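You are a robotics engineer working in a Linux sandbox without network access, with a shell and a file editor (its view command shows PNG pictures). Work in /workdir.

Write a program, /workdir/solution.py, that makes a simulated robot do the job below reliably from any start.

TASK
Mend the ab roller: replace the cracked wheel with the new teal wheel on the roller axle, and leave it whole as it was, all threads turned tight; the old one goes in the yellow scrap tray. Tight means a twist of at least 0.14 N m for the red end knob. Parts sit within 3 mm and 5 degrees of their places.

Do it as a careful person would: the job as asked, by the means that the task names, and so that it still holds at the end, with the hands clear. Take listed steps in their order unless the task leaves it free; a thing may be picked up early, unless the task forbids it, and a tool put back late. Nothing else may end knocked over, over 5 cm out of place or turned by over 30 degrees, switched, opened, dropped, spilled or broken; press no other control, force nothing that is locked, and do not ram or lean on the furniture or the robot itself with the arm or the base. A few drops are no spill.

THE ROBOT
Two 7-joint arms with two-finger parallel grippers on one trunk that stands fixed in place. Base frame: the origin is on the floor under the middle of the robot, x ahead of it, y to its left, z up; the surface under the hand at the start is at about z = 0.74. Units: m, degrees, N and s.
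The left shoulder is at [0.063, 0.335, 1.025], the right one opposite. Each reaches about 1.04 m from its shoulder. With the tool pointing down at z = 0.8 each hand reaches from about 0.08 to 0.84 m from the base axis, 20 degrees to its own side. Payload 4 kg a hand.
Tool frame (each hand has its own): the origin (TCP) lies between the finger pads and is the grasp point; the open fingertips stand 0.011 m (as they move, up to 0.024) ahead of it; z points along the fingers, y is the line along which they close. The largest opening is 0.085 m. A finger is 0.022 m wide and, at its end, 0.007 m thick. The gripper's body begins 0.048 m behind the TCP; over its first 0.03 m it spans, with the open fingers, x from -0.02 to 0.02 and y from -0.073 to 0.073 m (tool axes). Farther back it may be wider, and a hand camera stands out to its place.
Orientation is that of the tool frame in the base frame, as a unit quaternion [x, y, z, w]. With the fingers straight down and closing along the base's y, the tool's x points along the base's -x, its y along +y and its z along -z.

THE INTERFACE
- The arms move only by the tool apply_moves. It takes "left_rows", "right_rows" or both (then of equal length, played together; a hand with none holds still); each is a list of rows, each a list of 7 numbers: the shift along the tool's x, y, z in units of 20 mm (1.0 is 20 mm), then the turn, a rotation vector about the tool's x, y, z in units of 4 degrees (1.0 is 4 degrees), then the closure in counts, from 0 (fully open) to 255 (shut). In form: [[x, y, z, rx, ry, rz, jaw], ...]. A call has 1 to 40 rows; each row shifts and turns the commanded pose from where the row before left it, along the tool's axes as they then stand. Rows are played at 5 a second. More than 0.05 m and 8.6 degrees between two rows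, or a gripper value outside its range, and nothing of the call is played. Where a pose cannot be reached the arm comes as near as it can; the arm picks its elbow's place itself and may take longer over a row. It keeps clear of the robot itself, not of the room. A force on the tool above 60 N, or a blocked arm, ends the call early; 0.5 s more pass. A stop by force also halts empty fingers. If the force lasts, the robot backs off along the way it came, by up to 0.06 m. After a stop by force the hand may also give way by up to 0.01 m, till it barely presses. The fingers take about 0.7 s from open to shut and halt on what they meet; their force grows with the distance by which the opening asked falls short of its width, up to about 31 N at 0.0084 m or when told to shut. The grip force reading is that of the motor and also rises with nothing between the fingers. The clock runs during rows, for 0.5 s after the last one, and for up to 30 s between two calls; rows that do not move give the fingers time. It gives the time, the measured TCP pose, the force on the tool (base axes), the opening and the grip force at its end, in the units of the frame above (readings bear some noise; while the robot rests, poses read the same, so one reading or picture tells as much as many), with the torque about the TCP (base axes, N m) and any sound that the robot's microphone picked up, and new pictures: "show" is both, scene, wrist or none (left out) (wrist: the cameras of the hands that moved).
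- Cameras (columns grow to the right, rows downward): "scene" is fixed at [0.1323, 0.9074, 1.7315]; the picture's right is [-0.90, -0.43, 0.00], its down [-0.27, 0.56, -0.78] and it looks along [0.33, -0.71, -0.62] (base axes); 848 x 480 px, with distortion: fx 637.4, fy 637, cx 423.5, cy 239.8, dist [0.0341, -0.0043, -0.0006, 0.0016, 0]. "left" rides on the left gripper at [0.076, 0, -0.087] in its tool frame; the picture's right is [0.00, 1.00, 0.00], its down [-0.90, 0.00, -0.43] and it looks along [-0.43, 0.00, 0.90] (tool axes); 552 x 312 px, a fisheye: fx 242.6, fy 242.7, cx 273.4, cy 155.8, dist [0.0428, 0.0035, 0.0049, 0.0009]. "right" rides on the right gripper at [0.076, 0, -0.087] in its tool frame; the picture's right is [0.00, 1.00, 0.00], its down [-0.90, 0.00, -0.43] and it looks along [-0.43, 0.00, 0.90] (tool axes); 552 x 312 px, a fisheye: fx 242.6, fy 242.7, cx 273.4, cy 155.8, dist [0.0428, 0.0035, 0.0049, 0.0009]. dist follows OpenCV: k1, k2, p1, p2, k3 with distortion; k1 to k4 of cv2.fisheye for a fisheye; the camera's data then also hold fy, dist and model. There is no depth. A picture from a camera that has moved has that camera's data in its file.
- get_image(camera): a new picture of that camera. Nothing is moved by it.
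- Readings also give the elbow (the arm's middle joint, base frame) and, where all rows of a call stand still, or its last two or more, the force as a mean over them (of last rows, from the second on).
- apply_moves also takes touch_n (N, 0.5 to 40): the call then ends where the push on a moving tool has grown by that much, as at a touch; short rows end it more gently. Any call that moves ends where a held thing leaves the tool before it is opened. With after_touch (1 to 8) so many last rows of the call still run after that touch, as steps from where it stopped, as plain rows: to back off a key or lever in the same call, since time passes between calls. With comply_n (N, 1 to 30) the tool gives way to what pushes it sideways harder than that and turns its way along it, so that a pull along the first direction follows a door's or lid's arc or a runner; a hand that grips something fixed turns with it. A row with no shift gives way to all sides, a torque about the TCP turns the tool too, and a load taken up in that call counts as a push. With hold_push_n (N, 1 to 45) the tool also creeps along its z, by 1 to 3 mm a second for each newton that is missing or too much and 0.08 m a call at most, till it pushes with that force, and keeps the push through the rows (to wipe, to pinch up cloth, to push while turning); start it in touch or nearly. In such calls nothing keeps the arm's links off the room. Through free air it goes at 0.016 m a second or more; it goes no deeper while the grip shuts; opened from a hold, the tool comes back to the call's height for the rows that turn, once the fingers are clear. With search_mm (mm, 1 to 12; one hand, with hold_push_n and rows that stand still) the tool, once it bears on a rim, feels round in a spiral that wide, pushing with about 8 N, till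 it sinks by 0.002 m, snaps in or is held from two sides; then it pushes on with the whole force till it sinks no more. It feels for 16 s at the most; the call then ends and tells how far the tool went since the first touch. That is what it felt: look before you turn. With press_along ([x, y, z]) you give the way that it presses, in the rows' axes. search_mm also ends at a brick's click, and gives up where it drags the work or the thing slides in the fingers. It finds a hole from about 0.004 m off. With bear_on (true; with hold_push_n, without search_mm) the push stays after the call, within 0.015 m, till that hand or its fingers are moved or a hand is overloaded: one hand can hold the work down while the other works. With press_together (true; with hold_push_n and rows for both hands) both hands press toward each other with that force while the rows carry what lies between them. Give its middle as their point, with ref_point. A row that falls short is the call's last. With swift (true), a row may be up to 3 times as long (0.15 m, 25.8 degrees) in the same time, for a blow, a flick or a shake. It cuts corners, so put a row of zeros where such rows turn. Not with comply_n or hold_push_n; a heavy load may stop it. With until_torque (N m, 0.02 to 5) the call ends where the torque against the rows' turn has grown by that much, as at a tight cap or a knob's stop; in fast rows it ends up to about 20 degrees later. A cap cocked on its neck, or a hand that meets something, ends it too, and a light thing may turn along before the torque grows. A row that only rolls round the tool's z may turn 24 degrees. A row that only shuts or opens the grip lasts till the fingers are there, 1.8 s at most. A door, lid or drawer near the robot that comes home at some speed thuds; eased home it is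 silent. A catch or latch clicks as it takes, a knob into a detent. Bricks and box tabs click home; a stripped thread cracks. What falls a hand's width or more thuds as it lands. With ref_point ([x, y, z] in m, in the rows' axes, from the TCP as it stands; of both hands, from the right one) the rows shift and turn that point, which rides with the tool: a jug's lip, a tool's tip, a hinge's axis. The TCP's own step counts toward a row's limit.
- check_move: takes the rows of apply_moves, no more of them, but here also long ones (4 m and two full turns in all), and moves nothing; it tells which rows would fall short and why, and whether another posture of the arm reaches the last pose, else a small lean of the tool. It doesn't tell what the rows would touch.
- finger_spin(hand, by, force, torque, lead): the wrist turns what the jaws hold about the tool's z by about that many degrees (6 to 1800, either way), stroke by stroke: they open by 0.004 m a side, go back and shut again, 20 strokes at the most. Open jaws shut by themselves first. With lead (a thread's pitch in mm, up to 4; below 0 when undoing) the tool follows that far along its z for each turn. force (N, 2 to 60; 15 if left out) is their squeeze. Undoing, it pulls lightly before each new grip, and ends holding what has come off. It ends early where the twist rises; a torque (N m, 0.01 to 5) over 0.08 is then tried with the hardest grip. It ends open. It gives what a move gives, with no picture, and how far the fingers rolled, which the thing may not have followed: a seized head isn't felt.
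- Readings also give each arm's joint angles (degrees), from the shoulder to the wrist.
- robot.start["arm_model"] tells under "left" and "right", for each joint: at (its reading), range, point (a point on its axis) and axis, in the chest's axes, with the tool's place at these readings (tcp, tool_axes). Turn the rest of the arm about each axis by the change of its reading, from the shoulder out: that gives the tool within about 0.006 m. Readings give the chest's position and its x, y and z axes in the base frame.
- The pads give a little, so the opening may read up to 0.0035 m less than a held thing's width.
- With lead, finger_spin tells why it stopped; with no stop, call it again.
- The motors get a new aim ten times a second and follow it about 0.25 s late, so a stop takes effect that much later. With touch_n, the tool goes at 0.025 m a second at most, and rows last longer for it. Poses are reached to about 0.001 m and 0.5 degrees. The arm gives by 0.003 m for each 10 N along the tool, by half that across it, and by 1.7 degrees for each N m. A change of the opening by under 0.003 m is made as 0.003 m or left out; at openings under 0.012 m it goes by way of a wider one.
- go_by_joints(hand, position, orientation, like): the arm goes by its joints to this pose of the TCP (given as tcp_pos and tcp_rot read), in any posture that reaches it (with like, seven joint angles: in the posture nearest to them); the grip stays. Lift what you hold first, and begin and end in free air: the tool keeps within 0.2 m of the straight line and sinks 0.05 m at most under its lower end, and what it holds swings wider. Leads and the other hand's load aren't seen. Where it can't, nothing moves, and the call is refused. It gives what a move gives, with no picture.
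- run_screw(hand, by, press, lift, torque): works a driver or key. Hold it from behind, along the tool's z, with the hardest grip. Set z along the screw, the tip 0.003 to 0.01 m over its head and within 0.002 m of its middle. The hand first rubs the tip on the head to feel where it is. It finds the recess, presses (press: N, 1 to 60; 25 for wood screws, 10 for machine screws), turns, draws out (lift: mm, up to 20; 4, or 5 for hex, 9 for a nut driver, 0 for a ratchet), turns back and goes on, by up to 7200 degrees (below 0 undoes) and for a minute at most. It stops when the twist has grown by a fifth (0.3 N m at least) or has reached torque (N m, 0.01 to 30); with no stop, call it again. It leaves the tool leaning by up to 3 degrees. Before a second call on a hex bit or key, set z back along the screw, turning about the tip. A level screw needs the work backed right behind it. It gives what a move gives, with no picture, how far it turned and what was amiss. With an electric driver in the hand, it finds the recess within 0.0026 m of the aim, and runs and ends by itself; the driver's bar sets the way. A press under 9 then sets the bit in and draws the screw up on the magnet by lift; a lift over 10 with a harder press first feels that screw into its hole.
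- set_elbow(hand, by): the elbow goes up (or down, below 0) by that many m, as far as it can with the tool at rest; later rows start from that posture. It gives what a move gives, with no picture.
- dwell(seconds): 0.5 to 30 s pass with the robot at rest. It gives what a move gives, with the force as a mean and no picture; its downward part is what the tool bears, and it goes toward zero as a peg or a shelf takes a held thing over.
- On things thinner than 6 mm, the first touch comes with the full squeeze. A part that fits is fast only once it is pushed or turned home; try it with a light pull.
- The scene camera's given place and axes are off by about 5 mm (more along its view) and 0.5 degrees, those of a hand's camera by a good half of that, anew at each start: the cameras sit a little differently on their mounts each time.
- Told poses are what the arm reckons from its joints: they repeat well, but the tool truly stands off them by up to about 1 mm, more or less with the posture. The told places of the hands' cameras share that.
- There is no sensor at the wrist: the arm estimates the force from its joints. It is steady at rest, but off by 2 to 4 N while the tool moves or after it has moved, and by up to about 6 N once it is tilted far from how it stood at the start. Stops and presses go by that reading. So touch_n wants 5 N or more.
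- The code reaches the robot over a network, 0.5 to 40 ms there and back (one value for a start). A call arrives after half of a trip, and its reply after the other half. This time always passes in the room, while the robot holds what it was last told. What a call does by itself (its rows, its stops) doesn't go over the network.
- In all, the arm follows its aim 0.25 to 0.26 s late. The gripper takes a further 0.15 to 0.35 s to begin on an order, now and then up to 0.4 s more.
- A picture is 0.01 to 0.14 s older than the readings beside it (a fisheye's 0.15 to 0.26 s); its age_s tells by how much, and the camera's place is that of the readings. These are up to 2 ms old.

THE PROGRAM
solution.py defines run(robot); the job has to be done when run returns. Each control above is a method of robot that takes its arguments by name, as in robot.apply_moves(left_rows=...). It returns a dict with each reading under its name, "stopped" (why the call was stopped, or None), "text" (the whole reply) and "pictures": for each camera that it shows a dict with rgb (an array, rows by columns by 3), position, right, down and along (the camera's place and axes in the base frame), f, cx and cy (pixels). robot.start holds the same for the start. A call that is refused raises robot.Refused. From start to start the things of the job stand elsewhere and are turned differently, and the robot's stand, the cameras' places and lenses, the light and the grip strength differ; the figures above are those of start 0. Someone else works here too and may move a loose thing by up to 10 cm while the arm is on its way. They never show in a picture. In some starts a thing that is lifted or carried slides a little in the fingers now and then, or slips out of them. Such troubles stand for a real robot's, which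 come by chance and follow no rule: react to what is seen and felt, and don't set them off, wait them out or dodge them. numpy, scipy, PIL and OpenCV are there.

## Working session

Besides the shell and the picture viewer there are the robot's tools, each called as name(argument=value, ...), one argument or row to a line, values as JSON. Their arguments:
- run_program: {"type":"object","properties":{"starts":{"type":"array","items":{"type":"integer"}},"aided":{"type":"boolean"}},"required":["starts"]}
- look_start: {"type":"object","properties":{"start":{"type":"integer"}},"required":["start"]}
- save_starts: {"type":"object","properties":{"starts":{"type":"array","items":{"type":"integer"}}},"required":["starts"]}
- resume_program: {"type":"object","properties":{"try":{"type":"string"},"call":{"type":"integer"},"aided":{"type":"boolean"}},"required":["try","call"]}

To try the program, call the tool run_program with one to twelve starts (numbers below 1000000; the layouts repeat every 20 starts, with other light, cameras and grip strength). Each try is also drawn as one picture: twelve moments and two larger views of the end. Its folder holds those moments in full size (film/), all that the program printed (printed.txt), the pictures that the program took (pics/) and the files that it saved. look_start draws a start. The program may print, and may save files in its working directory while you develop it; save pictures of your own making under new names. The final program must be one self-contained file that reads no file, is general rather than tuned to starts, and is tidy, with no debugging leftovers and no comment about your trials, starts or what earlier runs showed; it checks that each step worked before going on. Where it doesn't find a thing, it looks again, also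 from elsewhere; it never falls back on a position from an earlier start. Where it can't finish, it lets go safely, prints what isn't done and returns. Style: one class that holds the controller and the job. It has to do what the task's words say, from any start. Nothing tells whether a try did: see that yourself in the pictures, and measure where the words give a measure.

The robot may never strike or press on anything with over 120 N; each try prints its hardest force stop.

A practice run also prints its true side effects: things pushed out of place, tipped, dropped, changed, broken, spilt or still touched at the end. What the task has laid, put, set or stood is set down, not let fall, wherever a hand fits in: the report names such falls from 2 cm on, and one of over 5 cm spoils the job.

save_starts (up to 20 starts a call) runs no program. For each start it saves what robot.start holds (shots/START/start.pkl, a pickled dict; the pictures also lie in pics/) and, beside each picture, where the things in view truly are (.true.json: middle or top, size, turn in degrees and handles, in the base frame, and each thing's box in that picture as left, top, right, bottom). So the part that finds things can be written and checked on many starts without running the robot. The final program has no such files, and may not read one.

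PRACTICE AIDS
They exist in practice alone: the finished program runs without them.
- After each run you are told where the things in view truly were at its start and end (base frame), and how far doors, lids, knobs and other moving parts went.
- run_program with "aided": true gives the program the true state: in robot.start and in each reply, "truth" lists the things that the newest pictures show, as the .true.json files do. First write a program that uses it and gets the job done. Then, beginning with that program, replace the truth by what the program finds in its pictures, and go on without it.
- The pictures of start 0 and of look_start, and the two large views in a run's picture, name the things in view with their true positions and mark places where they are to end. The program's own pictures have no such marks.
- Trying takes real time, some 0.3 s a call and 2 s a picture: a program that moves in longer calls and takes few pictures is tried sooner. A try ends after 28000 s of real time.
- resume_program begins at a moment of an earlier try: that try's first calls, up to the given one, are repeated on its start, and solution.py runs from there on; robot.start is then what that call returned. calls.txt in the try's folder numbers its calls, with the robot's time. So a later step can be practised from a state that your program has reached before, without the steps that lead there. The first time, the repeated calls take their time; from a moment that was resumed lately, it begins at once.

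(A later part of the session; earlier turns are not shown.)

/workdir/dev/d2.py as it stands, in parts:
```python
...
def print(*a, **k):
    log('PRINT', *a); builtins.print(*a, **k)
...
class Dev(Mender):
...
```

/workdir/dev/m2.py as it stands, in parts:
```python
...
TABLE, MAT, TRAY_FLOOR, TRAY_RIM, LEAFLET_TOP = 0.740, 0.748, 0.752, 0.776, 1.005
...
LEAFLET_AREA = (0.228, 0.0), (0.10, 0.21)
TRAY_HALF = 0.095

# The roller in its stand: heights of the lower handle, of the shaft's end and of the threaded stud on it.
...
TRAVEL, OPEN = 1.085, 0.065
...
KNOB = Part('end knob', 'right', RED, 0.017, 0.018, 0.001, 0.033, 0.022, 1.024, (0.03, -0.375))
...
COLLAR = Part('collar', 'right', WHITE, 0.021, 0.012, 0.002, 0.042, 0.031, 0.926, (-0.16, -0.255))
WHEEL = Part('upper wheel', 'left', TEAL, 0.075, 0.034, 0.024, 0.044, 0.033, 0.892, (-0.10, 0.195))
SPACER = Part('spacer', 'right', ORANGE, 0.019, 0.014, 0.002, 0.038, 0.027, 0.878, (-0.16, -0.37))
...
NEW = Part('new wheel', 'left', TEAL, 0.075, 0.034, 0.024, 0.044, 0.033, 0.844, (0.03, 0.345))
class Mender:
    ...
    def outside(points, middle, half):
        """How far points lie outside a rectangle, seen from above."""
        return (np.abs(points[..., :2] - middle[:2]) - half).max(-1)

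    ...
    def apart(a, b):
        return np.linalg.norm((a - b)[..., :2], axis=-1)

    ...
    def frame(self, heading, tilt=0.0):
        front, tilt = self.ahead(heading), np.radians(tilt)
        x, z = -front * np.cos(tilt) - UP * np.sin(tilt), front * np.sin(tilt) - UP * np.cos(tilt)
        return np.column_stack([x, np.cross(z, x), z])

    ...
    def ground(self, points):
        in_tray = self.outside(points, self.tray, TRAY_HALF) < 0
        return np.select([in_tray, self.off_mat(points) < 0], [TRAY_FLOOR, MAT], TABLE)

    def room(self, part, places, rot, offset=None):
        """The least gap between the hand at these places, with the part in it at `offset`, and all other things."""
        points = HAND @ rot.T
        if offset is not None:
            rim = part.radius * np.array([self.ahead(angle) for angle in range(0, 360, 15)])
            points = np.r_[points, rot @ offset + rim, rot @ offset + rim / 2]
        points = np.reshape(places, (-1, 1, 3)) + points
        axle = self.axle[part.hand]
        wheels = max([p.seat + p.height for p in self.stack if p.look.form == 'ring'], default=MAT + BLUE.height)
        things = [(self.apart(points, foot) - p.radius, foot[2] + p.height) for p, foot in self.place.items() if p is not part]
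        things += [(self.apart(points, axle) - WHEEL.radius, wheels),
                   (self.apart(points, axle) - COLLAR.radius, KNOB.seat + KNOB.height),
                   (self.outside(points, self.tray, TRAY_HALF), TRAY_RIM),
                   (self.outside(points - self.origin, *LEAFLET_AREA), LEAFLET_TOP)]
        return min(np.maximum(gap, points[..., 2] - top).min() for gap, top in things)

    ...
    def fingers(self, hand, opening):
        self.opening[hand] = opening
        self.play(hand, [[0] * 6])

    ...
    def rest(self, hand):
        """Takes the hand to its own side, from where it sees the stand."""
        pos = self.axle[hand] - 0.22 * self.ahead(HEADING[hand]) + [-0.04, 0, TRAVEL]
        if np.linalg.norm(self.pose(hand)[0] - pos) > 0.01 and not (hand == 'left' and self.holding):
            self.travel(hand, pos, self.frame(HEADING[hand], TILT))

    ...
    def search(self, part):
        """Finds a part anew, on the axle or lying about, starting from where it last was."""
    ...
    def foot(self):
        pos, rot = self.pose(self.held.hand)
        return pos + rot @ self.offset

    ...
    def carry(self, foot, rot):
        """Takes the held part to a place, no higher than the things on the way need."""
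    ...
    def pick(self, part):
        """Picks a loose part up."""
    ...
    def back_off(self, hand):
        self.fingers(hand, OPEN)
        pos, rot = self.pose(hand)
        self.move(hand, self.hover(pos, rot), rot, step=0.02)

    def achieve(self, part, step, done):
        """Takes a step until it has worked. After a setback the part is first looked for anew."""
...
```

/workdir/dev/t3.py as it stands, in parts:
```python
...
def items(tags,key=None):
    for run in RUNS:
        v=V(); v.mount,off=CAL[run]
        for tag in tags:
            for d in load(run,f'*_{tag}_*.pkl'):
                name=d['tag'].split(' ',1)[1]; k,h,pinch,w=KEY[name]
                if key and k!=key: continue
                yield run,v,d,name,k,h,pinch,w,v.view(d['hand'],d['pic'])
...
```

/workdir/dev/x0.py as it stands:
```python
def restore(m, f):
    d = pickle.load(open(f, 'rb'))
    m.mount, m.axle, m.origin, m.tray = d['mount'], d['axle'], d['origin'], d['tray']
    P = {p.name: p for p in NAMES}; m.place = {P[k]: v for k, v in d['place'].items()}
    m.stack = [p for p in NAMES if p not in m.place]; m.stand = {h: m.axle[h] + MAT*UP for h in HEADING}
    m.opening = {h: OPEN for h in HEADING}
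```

```bash
cd /workdir && sed -n 660,960p dev/m2.py
```

```text
        else:
            self.take_off(part)

    def fetch_to_fit(self, part):
        """Only a tilted hand can go down beside the axle, and only an upright one can turn the knob."""
        self.fetch(part)
        if (self.tilt < TILT / 2) != (part is KNOB):
            self.set_down(self.free_spot())
            self.fetch_to_fit(part)

    def park(self, part):
        self.fetch(part)
        self.set_down(self.free_spot())

    def scrap(self, part):
        self.fetch(part)
        self.carry(self.tray + 0.25 * UP, self.frame(HEADING[part.hand], self.tilt))
        tray = self.tray_in(self.look(OTHER[part.hand]))
        if tray is not None:
            self.tray = tray if self.apart(tray, self.tray) > 0.02 else (tray + self.tray) / 2
        self.set_down(self.tray)
        self.scrapped = self.outside(self.place[part], self.tray, 0.025) < 0

    def put_on(self, part):
        """Slides a part down the axle to its seat. One that jams is let go, as a pull would draw the axle from its stand."""
        hand, front = part.hand, self.ahead(HEADING[part.hand])
        self.fetch_to_fit(part)
        self.carry(self.axle[hand] + (STUD_TOP + 0.025) * UP, self.frame(HEADING[hand], self.tilt))
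        self.follow_stand(OTHER[hand])
        self.measure_hold()
        rot = self.frame(HEADING[hand], self.tilt)
        for nudge in NUDGES:
            base = self.axle[hand] + nudge @ [front, rot[:, 1]] - rot @ self.offset
            self.settle(hand, base + (min(self.foot()[2], STUD_TOP) + 0.006) * UP, rot)
            if not self.feel(hand, base + (SHAFT_TOP - 0.015) * UP, rot):
                break
        else:
            self.lift_off()
            self.park(part)
            raise self.Setback('it does not go onto the axle')
        self.feel(hand, base + (part.seat + 0.012) * UP, rot, 10)
        self.feel(hand, base + (part.seat - 0.012) * UP, rot)
        seated = abs(self.foot()[2] - part.seat) < 0.007
        self.release()
        self.move(hand, self.pose(hand)[0] - 0.085 * rot[:, 2], rot, step=0.02)
        if not seated:
            raise self.Setback('it was not felt to reach its seat')

    # ---------------------------------------------------------------- the knob

    def clear_of_holder(self, part):
        across = self.ahead(HOLD_HEADING + 90)
        return part in self.place and abs((self.place[part] - self.axle['left']) @ across) > 0.11

    def hold_axle(self, squeeze):
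        """The axle turns freely in its stand, so the left hand holds it by the lower handle, from the side."""
        if self.holding and self.opening['left'] < GRIP.width:
            return
        self.rest('right')
        self.release_axle()
        self.follow_stand('right')
        rot = self.frame(HOLD_HEADING + 180, -85)
        target = self.axle['left'] + HANDLE * UP - 0.01 * rot[:, 2]
        back = target - 0.11 * rot[:, 2]
        self.travel('left', self.axle['left'] + [-0.04, 0.2, 1.17], self.frame(HEADING['left'], TILT))
        self.posture = self.state['left_joint angles']
        self.by_joints('left', [*back[:2], 1.17], rot, HOLD_POSTURE)
        self.holding, self.opening['left'] = True, 0.055
        self.move('left', back + 0.05 * UP, rot)
        if self.feel('left', back, rot, 10) > 0.004:
            raise self.Setback('the way to the lower handle is not free')
        self.settle('left', target - 0.095 * rot[:, 2], rot)
        if self.feel('left', target, rot, 8) > 0.004:
            raise self.Setback('the way to the lower handle is not free')
        self.fingers('left', GRIP.width - 0.0084 * squeeze)
        if abs(self.state['left_width'] - GRIP.width) > 0.004:
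            self.fingers('left', 0.055)
            raise self.Setback('the fingers did not close on the lower handle')
        self.strength = max(self.strength, self.state['left_gripper_force'])

    def release_axle(self):
        if self.holding:
            self.fingers('left', 0.055)
            pos, rot = self.pose('left')
            back = pos - max(0.12 - self.apart(pos, self.axle['left']), 0) * rot[:, 2]
            self.move('left', back, rot, step=0.02)
            self.move('left', np.r_[back[:2], 1.17], rot)
            self.by_joints('left', self.axle['left'] + [-0.04, 0.2, 1.17], self.frame(HEADING['left'], TILT), self.posture)
            self.holding = False
        self.rest('left')

    def over_stud(self, height, heading):
        """The pose of the right hand that grips the knob when its foot is at this height."""
        pos = self.axle['right'] + (height + 0.0235) * UP
        return pos, self.plumb('right', pos + 0.002 * UP, heading)

    def stroke(self, angle):
        """Turns the knob, clockwise from above, and follows the thread."""
        count = int(abs(angle) / 47.9) + 1
        half = [[0, 0, 0, 0, 0, angle / (8 * count)]] * count
        self.play('right', half + [[0, 0, angle / 360 * LEAD / 0.02, 0, 0, 0]] + half)

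    def thread_holds(self, heading):
        """Pulls lightly at the knob. One that is free is left lifted."""
        pos, rot = self.aim['right']
        high = pos + 0.012 * UP
        caught = self.move('right', high, self.plumb('right', high, heading), step=0.003, touch_n=7)
        if caught:
            self.move('right', pos, rot)
        return caught

    def twist(self):
        """The torque between the two hands about the axle, up to a constant."""
        return (self.state['right_wrist_torque'][2] - self.state['left_wrist_torque'][2]) / 2

    def unscrew(self):
        self.hold_axle(1.5)
        self.opening['right'] = 0.05
        self.travel('right', *self.over_stud(KNOB.seat + 0.04, 70))
        for turned in STROKE * np.arange(16):
            height = min(KNOB.seat + turned / 360 * LEAD, STUD_TOP - 0.003)
            self.settle('right', *self.over_stud(height, 70), step=0.01)
            self.close_on(KNOB)
            self.stroke(-STROKE)
            self.undone = max(self.undone, turned + STROKE)
            if not self.thread_holds(70 + STROKE):
                self.take_up(KNOB, self.pose('right')[0] - 0.0235 * UP, 0)
                self.move('right', *self.over_stud(STUD_TOP + 0.025, 70 + STROKE))
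                self.measure_hold()
                return
            self.fingers('right', 0.046)
            self.roll('right', STROKE)
        raise RuntimeError('the end knob does not come off')

    def start_thread(self, part):
        """Sets the knob on the stud and gives it its first turn. The hand stays shut until the thread holds."""
        self.hold_axle(min(26 / self.strength, 1.5))
        self.fetch_to_fit(part)
        self.carry(self.axle['right'] + (STUD_TOP + 0.025) * UP, self.over_stud(STUD_TOP + 0.025, 350)[1])
        self.measure_hold()
        for nudge in NUDGES:
            rot = self.over_stud(STUD_TOP, 350)[1]
            base = self.axle['right'] + [*nudge, 0] - rot @ self.offset
            self.settle('right', base + (STUD_TOP + 0.008) * UP, self.over_stud(STUD_TOP + 0.008, 350)[1])
            self.feel('right', base + (STUD_TOP - 0.012) * UP, rot, 7)
            self.stroke(STROKE)
            if self.thread_holds(350 - STROKE):
                self.screwed = STROKE
                self.release(0.046)
                self.roll('right', -STROKE)
                return
            self.roll('right', -STROKE)
        self.set_down(self.free_spot())
        raise self.Setback('the thread does not take')

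    def tighten(self, part):
        """Screws the knob home, until it has twice in a row borne a twist that fell off when the fingers opened.

        The holding hand's squeeze limits the twist: beyond that the axle slips in it.
        """
        if self.apart(self.pose('right')[0], self.axle['right']) > 0.005:
            self.travel('right', *self.over_stud(STUD_TOP + 0.03, 350))
        borne = 0
        while self.screwed < self.undone + 3 * STROKE and not self.tight:
            height = max(STUD_TOP - 0.0025 - self.screwed / 360 * LEAD, part.seat)
            self.settle('right', *self.over_stud(height, 350), step=0.01)
            self.close_on(part)
            step = STROKE if self.screwed + 2.5 * STROKE < self.undone else STROKE / 8
            slack, turned, rising = self.twist(), 0, False
            while turned < STROKE and not rising:
                self.stroke(step)
                turned, rising = turned + step, self.twist() - slack > TIGHT + 0.03
            if rising:
                self.stroke(10)
            self.screwed += turned
            loaded = self.twist()
            self.fingers('right', 0.046)
            borne = borne + 1 if loaded - self.twist() > TIGHT + 0.03 else 0
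            self.tight = borne > 1
            self.roll('right', -turned)
        self.move('right', *self.over_stud(STUD_TOP + 0.03, 350))
        if not self.tight:
            raise RuntimeError('the end knob does not get tight')

    # ---------------------------------------------------------------- the job

    def back_off(self, hand):
        self.fingers(hand, OPEN)
        pos, rot = self.pose(hand)
        self.move(hand, self.hover(pos, rot), rot, step=0.02)

    def achieve(self, part, step, done):
        """Takes a step until it has worked. After a setback the part is first looked for anew."""
        for _ in range(6):
            if done(part):
                return
            try:
                step(part)
            except self.Setback as setback:
                print(f'{part.name}: {setback}; trying again')
                if not self.held:
                    self.back_off(part.hand)
                    self.search(part)
        if not done(part):
            raise RuntimeError(f'all attempts with the {part.name} failed')

    def prepare(self):
        self.survey()
        self.move('right', np.array([0.38, -0.27, 1.17]), self.frame(0))
        for hand in HEADING:
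            self.calibrate(hand)
        self.place[NEW] = self.origin + [-0.04, 0.22, MAT]
        self.search(NEW)

    def strip(self):
        self.achieve(NEW, self.park, self.clear_of_holder)
        self.achieve(KNOB, self.park, self.place.__contains__)
        self.rest('right')
        self.release_axle()
        for part in (GRIP, COLLAR, WHEEL, SPACER):
            self.achieve(part, self.park, self.place.__contains__)

    def discard(self):
        self.achieve(CRACKED, self.scrap, lambda part: self.scrapped)

    def rebuild(self):
        for part in (NEW, SPACER, WHEEL, COLLAR, GRIP):
            self.achieve(part, self.put_on, self.stack.__contains__)

    def fasten(self):
        self.achieve(KNOB, self.start_thread, lambda part: self.screwed > 0)
        self.achieve(KNOB, self.tighten, lambda part: self.tight)

    def inspect(self):
        self.rest('right')
        self.release_axle()
        views = [self.look(hand) for hand in HEADING]
        for part in (WHEEL, KNOB):
            if all(self.locate(part.look, view, self.grid(self.seat(part), 0.006, 0.003)) is None for view in views):
                raise RuntimeError(f'the {part.name} is not seen in its place')

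    def withdraw(self):
        """Sets down what is held and takes the hands clear, as far as that can be done."""
        if len(self.axle) == 2:
            for step in (lambda: self.held and self.set_down(self.free_spot()), lambda: self.rest('right'), self.release_axle):
                try:
                    step()
                except (RuntimeError, self.robot.Refused) as trouble:
                    print(f'While letting go: {trouble}')

    def mend(self):
        stages = [(self.prepare, 'find the roller, the tray and the new wheel'), (self.strip, 'take the roller apart'),
                  (self.discard, 'put the cracked wheel in the tray'), (self.rebuild, 'fit the new wheel and the other parts'),
                  (self.fasten, 'screw the end knob tight'), (self.inspect, 'see that the roller is whole')]
        for index, (stage, _) in enumerate(stages):
            try:
                stage()
            except (RuntimeError, self.robot.Refused) as trouble:
                self.withdraw()
                print(f'Stopped because {trouble}. Not done: ' + '; '.join(what for _, what in stages[index:]) + '.')
                return
        print('The roller is mended, its knob is tight and the cracked wheel lies in the tray.')


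def run(robot):
    Mender(robot).mend()
```

```bash
cd /workdir && cp dev/m2.py solution.py && cat dev/x0.py && cat dev/x1.py && cat dev/d2.py && ls runs | tail -8
```

```text
def restore(m, f):
    d = pickle.load(open(f, 'rb'))
    m.mount, m.axle, m.origin, m.tray = d['mount'], d['axle'], d['origin'], d['tray']
    P = {p.name: p for p in NAMES}; m.place = {P[k]: v for k, v in d['place'].items()}
    m.stack = [p for p in NAMES if p not in m.place]; m.stand = {h: m.axle[h] + MAT*UP for h in HEADING}
    m.opening = {h: OPEN for h in HEADING}
def run(robot):
    m = Dev(robot); restore(m, sorted(__import__('glob').glob('/workdir/runs/017_start33/*sighted-pick_spacer.pkl'))[0]); m.stack = [NEW]
    part = WHEEL; m.cur = part; m.rest('right')
    for d, a in ((.13, 110), (.11, 120), (.09, 100), (.07, 115), (.05, 110), (.03, 100), (.015, 110)):
        m.pick(part); rot = m.frame(-90, TILT)
        m.carry(m.axle['left'] + d*m.ahead(a) + 1.059*UP, rot); m.held = None; m.fingers('left', OPEN)
        m.move('left', m.origin + [-.08, .17, 1.12], m.frame(-90, 0)); m.look('left')
        T = [(r_(t['centre']-m.origin, 3), t['tilt']) for t in m.truth if t['name'] in ('teal wheel', 'repair stand')]
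        print(d, T); t = max(T, key=lambda t: np.hypot(*t[0][:2]))
        if t[1] > 3 or t[0][2] > .77: break
        m.place[part] = np.r_[t[0][:2], MAT] + m.origin


import pickle, traceback, sys, builtins
_log = open('log.txt', 'w')
def log(*a):
    _log.write(' '.join(str(v) for v in a)+'\n'); _log.flush()
def print(*a, **k):
    log('PRINT', *a); builtins.print(*a, **k)
def r_(v, k=1): return None if v is None else np.round(np.asarray(v, float), k).tolist()
NAMES = {KNOB: 'red end knob', GRIP: 'black grip', COLLAR: 'white collar', WHEEL: 'teal wheel', NEW: 'teal wheel', SPACER: 'orange spacer', CRACKED: 'cracked wheel'}
class Dev(Mender):
    n = 0; truth = (); cur = None
    def look(s, hand):
        s.call('dwell', seconds=0.5)
        rep = s.robot.get_image(camera=hand); p = rep['pictures'][hand]; s.truth = rep.get('truth') or (); s.n += 1
        f = sys._getframe(1); tag = f.f_code.co_name
        if tag in ('sighted', 'follow_stand', 'measure_hold'): tag += '-' + f.f_back.f_code.co_name
        tag = tag.strip('<>') + '_' + (s.cur.name.replace(' ', '') if s.cur else '')
        pickle.dump({'pic': p, 'tag': tag, 'hand': hand, 'pose': s.pose(hand), 'width': s.state[hand+'_width'], 'truth': s.truth, 'mount': s.mount, 'axle': s.axle, 'origin': s.origin, 'tray': s.tray,
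                     'place': {k.name: v for k, v in s.place.items()}, 'offset': s.offset}, open('%03d_%s.pkl' % (s.n, tag), 'wb'))
        log('LOOK', s.n, s.state['t'], hand, tag, 'w', s.state[hand+'_width'], 'axle', *[(t['centre'], t['yaw']) for t in s.truth if t['name'] == 'roller axle'])
        return s.view(hand, p)
    def true(s, part, near):
        T = [t for t in s.truth if t['name'] == NAMES[part]]
        if not T: return ''
        t = min(T, key=lambda t: np.linalg.norm(t['centre']-near)); return f"err {r_((near+part.height/2*UP-t['centre'])*1e3)} tilt {t['tilt']}"
    def fit(s, *a):
        x, s.share = super().fit(*a); return x, s.share
    def locate(s, look, view, feet, least=0.3):
        s.share = 0; foot = super().locate(look, view, feet, least)
        log('  LOC', look.form, len(feet), r_(foot, 4), 'share', round(s.share, 2), *(('score', round(s.score(look, view, foot[None])[0], 2), s.true(s.cur, foot) if s.cur and look is s.cur.look else '') if foot is not None else ()))
        return foot
    def measure_hold(s):
        old = s.offset; super().measure_hold(); rot = s.pose(s.held.hand)[1]
        log('  HOLD', s.held.name, 'change', r_(rot@(s.offset-old)*1e3), 'tilt', round(s.tilt, 1), 'share', round(s.share, 2), s.true(s.held, s.foot()))
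    def achieve(s, part, step, done):
        s.cur = part; log('STEP', s.state['t'], part.name, step.__name__); super().achieve(part, step, done)
    def approach(s, part):
        w = super().approach(part); t, rot = s.grasp(part, s.place[part], *w); log('  WAY', w, 'room', round(s.room(part, [t, s.hover(t, rot)], rot), 4)); return w
    def free_spot(s):
        p = super().free_spot(); log('  SPOT', r_(p-s.origin, 3)); return p
    def calibrate(s, hand):
        super().calibrate(hand); log('CAL', hand, r_(s.axle[hand], 4), r_(s.mount[hand]*1e3), 'tray', r_(s.tray, 3))
    def follow_stand(s, hand):
        a = s.axle[hand]; super().follow_stand(hand)
        if s.axle[hand] is not a: log('  STAND MOVED', r_((s.axle[hand]-a)*1e3))
    def twist(s):
        v = super().twist(); log('  TW', sys._getframe(1).f_lineno, s.screwed, round(v, 3), s.state['right_wrist_torque'][2], s.state['left_wrist_torque'][2], 'LF', s.state['left_gripper_force'], s.state['left_width'], 'RF', s.state['right_gripper_force']); return v
    def move(s, hand, pos, rot, step=0.04, **o):
        st = super().move(hand, pos, rot, step, **o); q, Q = s.pose(hand)
        log('  go', hand[0], r_(pos, 4), 'err', r_((q-pos)*1e3), r_(np.degrees(Rotation.from_matrix(Q.T@rot).magnitude())), 'F', s.state[hand+'_ft_force'], 'J', r_(s.state[hand+'_joint angles'], 0), 'TOUCH' if st else '', f'foot {s.foot()[2]:.4f}' if st and s.held else '')
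        return st
    def call(s, control, **a):
        st = super().call(control, **a); heard = s.state.pop('heard', None)
        if heard or (st and ('touch_n' not in a or 'left the' in st)): log('  !!', s.state['t'], control, st, heard)
        return st
    def fingers(s, hand, width):
        super().fingers(hand, width); log('  jaw', hand[0], round(width, 4), s.state[hand+'_width'], s.state[hand+'_gripper_force'], s.state[hand+'_ft_force'])
def run(robot):
    m = Dev(robot)
    try: m.mend()
    except Exception: print(traceback.format_exc())
    log('END', m.state['t'])
019_start50
019_start51
019_start52
019_start53
019_start54
019_start55
020_start25
021_start33
```

```bash
cd /workdir && python - <<'E'
s=open('dev/m2.py').read()
old="""        things = [(self.apart(points, foot) - p.radius, foot[2] + p.height) for p, foot in self.place.items() if p is not part]
        things += [(self.apart(points, axle) - WHEEL.radius, wheels),
                   (self.apart(points, axle) - COLLAR.radius, KNOB.seat + KNOB.height),
                   (self.outside(points, self.tray, TRAY_HALF), TRAY_RIM),
"""
new="""        tray = self.outside(points, self.tray, TRAY_HALF)
        if part in self.place and self.outside(self.place[part], self.tray, TRAY_HALF) < 0:
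            tray = -tray - TRAY_WALL
        things = [(self.apart(points, foot) - p.radius, foot[2] + p.height) for p, foot in self.place.items() if p is not part]
        things += [(tray, TRAY_RIM), (self.apart(points, axle) - WHEEL.radius, wheels),
                   (self.apart(points, axle) - COLLAR.radius, KNOB.seat + KNOB.height),
"""
assert old in s
s=s.replace(old,new).replace("TRAY_HALF = 0.095\n","TRAY_HALF, TRAY_WALL = 0.095, 0.003\n")
open('dev/m2.py','w').write(s)
E
cat > dev/x1.py <<'E'
def run(robot):
    m = Dev(robot); restore(m, sorted(__import__('glob').glob('/workdir/runs/017_start33/*sighted-pick_spacer.pkl'))[0]); m.stack = [NEW]
    m.rest('left')
    try:
        for part, d in ((KNOB, (0.03, -0.04)), (KNOB, (-0.06, 0.05)), (SPACER, (-0.03, 0.0)), (COLLAR, (0.0, 0.06))):
            m.cur = part
            m.pick(part); rot = m.frame(90, m.tilt)
            m.carry(m.tray + [*d, 0.08], rot); m.place[part] = m.foot(); m.held = None; m.fingers('right', OPEN)
            m.back_off('right'); m.search(part); print(part.name, 'found', m.place[part]-m.tray)
            m.achieve(part, m.park, lambda p: m.outside(m.place[p], m.tray, TRAY_HALF) > 0 if p in m.place else False)
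            print(part.name, 'parked', m.place[part]-m.origin)
    except Exception: print(traceback.format_exc())
E
cat dev/m2.py dev/d2.py dev/x0.py dev/x1.py > solution.py; sed -n 280,290p runs/017_start33/calls.txt
```

```text
280 438.0 s apply_moves
281 438.8 s apply_moves
282 441.1 s apply_moves
283 447.4 s apply_moves
284 449.0 s apply_moves
285 450.4 s apply_moves
286 451.9 s apply_moves
287 453.2 s apply_moves
288 454.8 s apply_moves
289 454.8 s check_move
290 456.6 s apply_moves
```

resume_program(
  try="017_start33",
  call=286,
  aided=true,
)

```text
start 33: the program ran to its end; ended at 478 s after 23 calls; force stops 0; side effects: none; picture: runs/022_start33/film.png
truly, at the start (base frame, m): teal wheel middle [0.465, 0.117, 0.765], turned 71.0 degrees; orange spacer middle [0.49, -0.07, 0.885], turned -90.0 degrees; teal wheel middle [0.49, -0.07, 0.909], turned -90.0 degrees; white collar middle [0.49, -0.07, 0.932], turned -90.0 degrees; black grip middle [0.49, -0.07, 0.98], turned -90.0 degrees; red end knob middle [0.49, -0.07, 1.033], turned -90.0 degrees; cracked wheel middle [0.49, -0.07, 0.861], turned -90.0 degrees; scrap top [0.5, -0.285, 0.752], turned -90.0 degrees; roller axle middle [0.49, -0.07, 0.894], turned -90.0 degrees; repair stand middle [0.49, -0.07, 0.773], turned -90.0 degrees; ab roller board middle [0.44, -0.07, 0.744], turned -90.0 degrees; leaflet middle [0.715, -0.07, 0.873], turned -90.0 degrees
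truly, at the end (base frame, m): teal wheel middle [0.49, -0.07, 0.861], turned 71.0 degrees; orange spacer middle [0.332, -0.444, 0.755], turned -88.0 degrees; teal wheel middle [0.392, 0.12, 0.765], turned -87.0 degrees; white collar middle [0.332, -0.329, 0.754], turned -87.0 degrees; black grip middle [0.331, -0.213, 0.79], turned -87.0 degrees; red end knob middle [0.534, -0.317, 0.768], turned 34.0 degrees; cracked wheel middle [0.504, -0.289, 0.769], turned -87.0 degrees; scrap top [0.5, -0.285, 0.752], turned -90.0 degrees; roller axle middle [0.49, -0.071, 0.894], turned -86.0 degrees; yellow scrap tray middle [0.5, -0.285, 0.762], turned -90.0 degrees; repair stand middle [0.49, -0.07, 0.773], turned -90.0 degrees; ab roller board middle [0.44, -0.07, 0.744], turned -90.0 degrees; leaflet middle [0.715, -0.07, 0.873], turned -90.0 degrees
end knob found [ 0.02940841 -0.02804205  0.        ]
Traceback (most recent call last):
  File "solution.py", line 1006, in run
    m.achieve(part, m.park, lambda p: m.outside(m.place[p], m.tray, TRAY_HALF) > 0 if p in m.place else False)
    ~~~~~~~~~^^^^^^^^^^^^^^^^^^^^^^^^^^^^^^^^^^^^^^^^^^^^^^^^^^^^^^^^^^^^^^^^^^^^^^^^^^^^^^^^^^^^^^^^^^^^^^^^^
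  File "solution.py", line 964, in achieve
    s.cur = part; log('STEP', s.state['t'], part.name, step.__name__); super().achieve(part, step, done)
                                                                       ~~~~~~~~~~~~~~~^^^^^^^^^^^^^^^^^^
  File "solution.py", line 859, in achieve
    step(part)
    ~~~~^^^^^^
  File "solution.py", line 673, in park
    self.fetch(part)
    ~~~~~~~~~~^^^^^^
  File "solution.py", line 659, in fetch
    self.pick(part)
    ~~~~~~~~~^^^^^^
  File "solution.py", line 579, in pick
    hand, way = part.hand, self.approach(part)
                           ~~~~~~~~~~~~~^^^^^^
  File "solution.py", line 966, in approach
    w = super().approach(part); t, rot = s.grasp(part, s.place[part], *w); log('  WAY', w, 'room', round(s.room(part, [t, s.hover(t, rot)], rot), 4)); return w
  File "solution.py", line 575, in approach
    raise RuntimeError(f'the hand cannot get at the {part.name}')
RuntimeError: the hand cannot get at the end knob
```

```bash
cd /workdir && grep -E "STEP" runs/017_start33/log.txt; ls runs/017_start33/*.pkl | sed 's/.*\///' | tr '\n' ' '; grep -nE " (3[0-9][0-9])\.[0-9] s" runs/017_start33/calls.txt | sed -n 1,60p | awk '{print $1,$2,$4}' | tr '\n' ';'
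```

```text
STEP 55.8 new wheel park
STEP 75.9 end knob park
STEP 258.1 grip park
STEP 283.0 collar park
STEP 312.8 upper wheel park
STEP 343.6 spacer park
STEP 377.1 cracked wheel scrap
STEP 414.6 new wheel put_on
STEP 451.9 spacer put_on
STEP 491.7 upper wheel put_on
STEP 528.7 collar put_on
STEP 562.4 grip put_on
STEP 593.6 end knob start_thread
STEP 662.5 end knob tighten
001_survey_.pkl 002_survey_.pkl 003_calibrate_.pkl 004_calibrate_.pkl 005_calibrate_.pkl 006_calibrate_.pkl 007_calibrate_.pkl 008_calibrate_.pkl 009_calibrate_.pkl 010_calibrate_.pkl 011_calibrate_.pkl 012_calibrate_.pkl 013_calibrate_.pkl 014_calibrate_.pkl 015_calibrate_.pkl 016_calibrate_.pkl 017_search_.pkl 018_sighted-pick_newwheel.pkl 019_sighted-pick_newwheel.pkl 020_sighted-set_down_newwheel.pkl 021_follow_stand-follow_stand_endknob.pkl 022_measure_hold-measure_hold_endknob.pkl 023_sighted-set_down_endknob.pkl 024_follow_stand-follow_stand_grip.pkl 025_sighted-set_down_grip.pkl 026_follow_stand-follow_stand_collar.pkl 027_measure_hold-measure_hold_collar.pkl 028_sighted-set_down_collar.pkl 029_follow_stand-follow_stand_upperwheel.pkl 030_measure_hold-measure_hold_upperwheel.pkl 031_sighted-set_down_upperwheel.pkl 032_follow_stand-follow_stand_spacer.pkl 033_measure_hold-measure_hold_spacer.pkl 034_sighted-set_down_spacer.pkl 035_follow_stand-follow_stand_crackedwheel.pkl 036_measure_hold-measure_hold_crackedwheel.pkl 037_scrap_crackedwheel.pkl 038_sighted-set_down_crackedwheel.pkl 039_sighted-pick_newwheel.pkl 040_sighted-pick_newwheel.pkl 041_follow_stand-follow_stand_newwheel.pkl 042_measure_hold-measure_hold_newwheel.pkl 043_sighted-pick_spacer.pkl 044_sighted-pick_spacer.pkl 045_follow_stand-follow_stand_spacer.pkl 046_measure_hold-measure_hold_spacer.pkl 047_sighted-pick_upperwheel.pkl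 048_sighted-pick_upperwheel.pkl 049_follow_stand-follow_stand_upperwheel.pkl 050_measure_hold-measure_hold_upperwheel.pkl 051_sighted-pick_collar.pkl 052_sighted-pick_collar.pkl 053_follow_stand-follow_stand_collar.pkl 054_measure_hold-measure_hold_collar.pkl 055_sighted-pick_grip.pkl 056_sighted-pick_grip.pkl 057_follow_stand-follow_stand_grip.pkl 058_follow_stand-follow_stand_endknob.pkl 059_sighted-pick_endknob.pkl 060_sighted-pick_endknob.pkl 061_measure_hold-measure_hold_endknob.pkl 062_inspect_endknob.pkl 063_inspect_endknob.pkl 189:189 301.1 apply_moves;190:190 302.1 dwell;191:191 302.2 get_image;192:192 305.0 apply_moves;193:193 307.3 apply_moves;194:194 309.4 apply_moves;195:195 310.7 apply_moves;196:196 311.8 apply_moves;197:197 312.8 dwell;198:198 312.9 get_image;199:199 314.8 apply_moves;200:200 316.3 apply_moves;201:201 318.6 apply_moves;202:202 320.5 apply_moves;203:203 321.5 dwell;204:204 321.6 get_image;205:205 323.2 apply_moves;206:206 324.3 apply_moves;207:207 325.6 apply_moves;208:208 333.0 apply_moves;209:209 334.0 dwell;210:210 334.0 get_image;211:211 336.4 apply_moves;212:212 338.4 apply_moves;213:213 340.6 apply_moves;214:214 341.7 apply_moves;215:215 342.6 apply_moves;216:216 343.6 dwell;217:217 343.7 get_image;218:218 345.6 apply_moves;219:219 346.5 apply_moves;220:220 348.8 apply_moves;221:221 350.7 apply_moves;222:222 351.7 dwell;223:223 351.8 get_image;224:224 353.4 apply_moves;225:225 354.5 apply_moves;226:226 355.8 apply_moves;227:227 364.5 apply_moves;228:228 365.5 dwell;229:229 365.6 get_image;230:230 369.6 apply_moves;231:231 371.6 apply_moves;232:232 373.9 apply_moves;233:233 375.2 apply_moves;234:234 376.1 apply_moves;235:235 377.1 dwell;236:236 377.2 get_image;237:237 379.1 apply_moves;238:238 382.4 apply_moves;239:239 384.5 apply_moves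;240:240 385.5 dwell;241:241 385.6 get_image;242:242 387.1 apply_moves;243:243 388.3 apply_moves;244:244 389.6 apply_moves;245:245 398.3 apply_moves;246:246 399.4 apply_moves;
```

```bash
cd /workdir && cat > dev/x1.py <<'E'
def run(robot):
    m = Dev(robot); restore(m, '/workdir/runs/017_start33/035_follow_stand-follow_stand_crackedwheel.pkl')
    m.rest('left')
    for part, d in ((KNOB, (0.03, -0.04)), (KNOB, (-0.06, 0.05)), (SPACER, (-0.05, 0.04)), (COLLAR, (-0.04, 0.06))):
        try:
            m.cur = part
            m.pick(part); rot = m.frame(90, m.tilt)
            m.carry(m.tray + [*d, 0.08], rot); m.place[part] = m.foot(); m.held = None; m.fingers('right', OPEN)
            m.back_off('right'); m.search(part); print(part.name, 'found', m.place[part]-m.tray)
            m.achieve(part, m.park, lambda p: m.outside(m.place[p], m.tray, TRAY_HALF) > 0 if p in m.place else False)
            print(part.name, 'parked', m.place[part]-m.origin)
        except Exception as e: print('EXC', e)
E
cat dev/m2.py dev/d2.py dev/x0.py dev/x1.py > solution.py
```

```text
(no output)
```

resume_program(
  try="017_start33",
  call=236,
  aided=true,
)

```text
start 33: the program ran to its end; ended at 562 s after 169 calls; force stops 0; side effects: none; picture: runs/023_start33/film.png
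truly, at the start (base frame, m): teal wheel middle [0.465, 0.117, 0.765], turned 71.0 degrees; orange spacer middle [0.49, -0.07, 0.885], turned -90.0 degrees; teal wheel middle [0.49, -0.07, 0.909], turned -90.0 degrees; white collar middle [0.49, -0.07, 0.932], turned -90.0 degrees; black grip middle [0.49, -0.07, 0.98], turned -90.0 degrees; red end knob middle [0.49, -0.07, 1.033], turned -90.0 degrees; cracked wheel middle [0.49, -0.07, 0.861], turned -90.0 degrees; scrap top [0.5, -0.285, 0.752], turned -90.0 degrees; roller axle middle [0.49, -0.07, 0.894], turned -90.0 degrees; repair stand middle [0.49, -0.07, 0.773], turned -90.0 degrees; ab roller board middle [0.44, -0.07, 0.744], turned -90.0 degrees; leaflet middle [0.715, -0.07, 0.873], turned -90.0 degrees
truly, at the end (base frame, m): teal wheel middle [0.522, 0.271, 0.765], turned 71.0 degrees; orange spacer middle [0.332, -0.445, 0.755], turned -157.0 degrees; teal wheel middle [0.392, 0.12, 0.765], turned -87.0 degrees; white collar middle [0.332, -0.329, 0.754], turned -159.0 degrees; black grip middle [0.331, -0.213, 0.79], turned -87.0 degrees; red end knob middle [0.522, -0.449, 0.757], turned -3.0 degrees; cracked wheel middle [0.49, -0.071, 0.861], turned -86.0 degrees; scrap top [0.5, -0.285, 0.752], turned -90.0 degrees; yellow scrap tray middle [0.5, -0.285, 0.762], turned -90.0 degrees; ab roller board middle [0.44, -0.07, 0.744], turned -90.0 degrees; roller axle middle [0.49, -0.071, 0.894], turned -86.0 degrees; repair stand middle [0.49, -0.07, 0.773], turned -90.0 degrees; leaflet middle [0.715, -0.07, 0.873], turned -90.0 degrees
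end knob found [ 0.02957907 -0.03996089  0.        ]
end knob parked [ 0.0302245  -0.37430684  0.748     ]
end knob found [-0.06057299  0.04903542  0.        ]
end knob parked [ 0.03045332 -0.37671624  0.748     ]
spacer found [-0.07546884  0.01750106  0.        ]
spacer parked [-0.1594248  -0.37097649  0.748     ]
collar found [-0.05438828  0.0463962   0.        ]
collar parked [-0.15975868 -0.25532595  0.748     ]
```

```bash
cd /workdir && cp dev/m2.py solution.py && python -c "import ast,sys; ast.parse(open('solution.py').read()); print('ok')"
```

```text
ok
```

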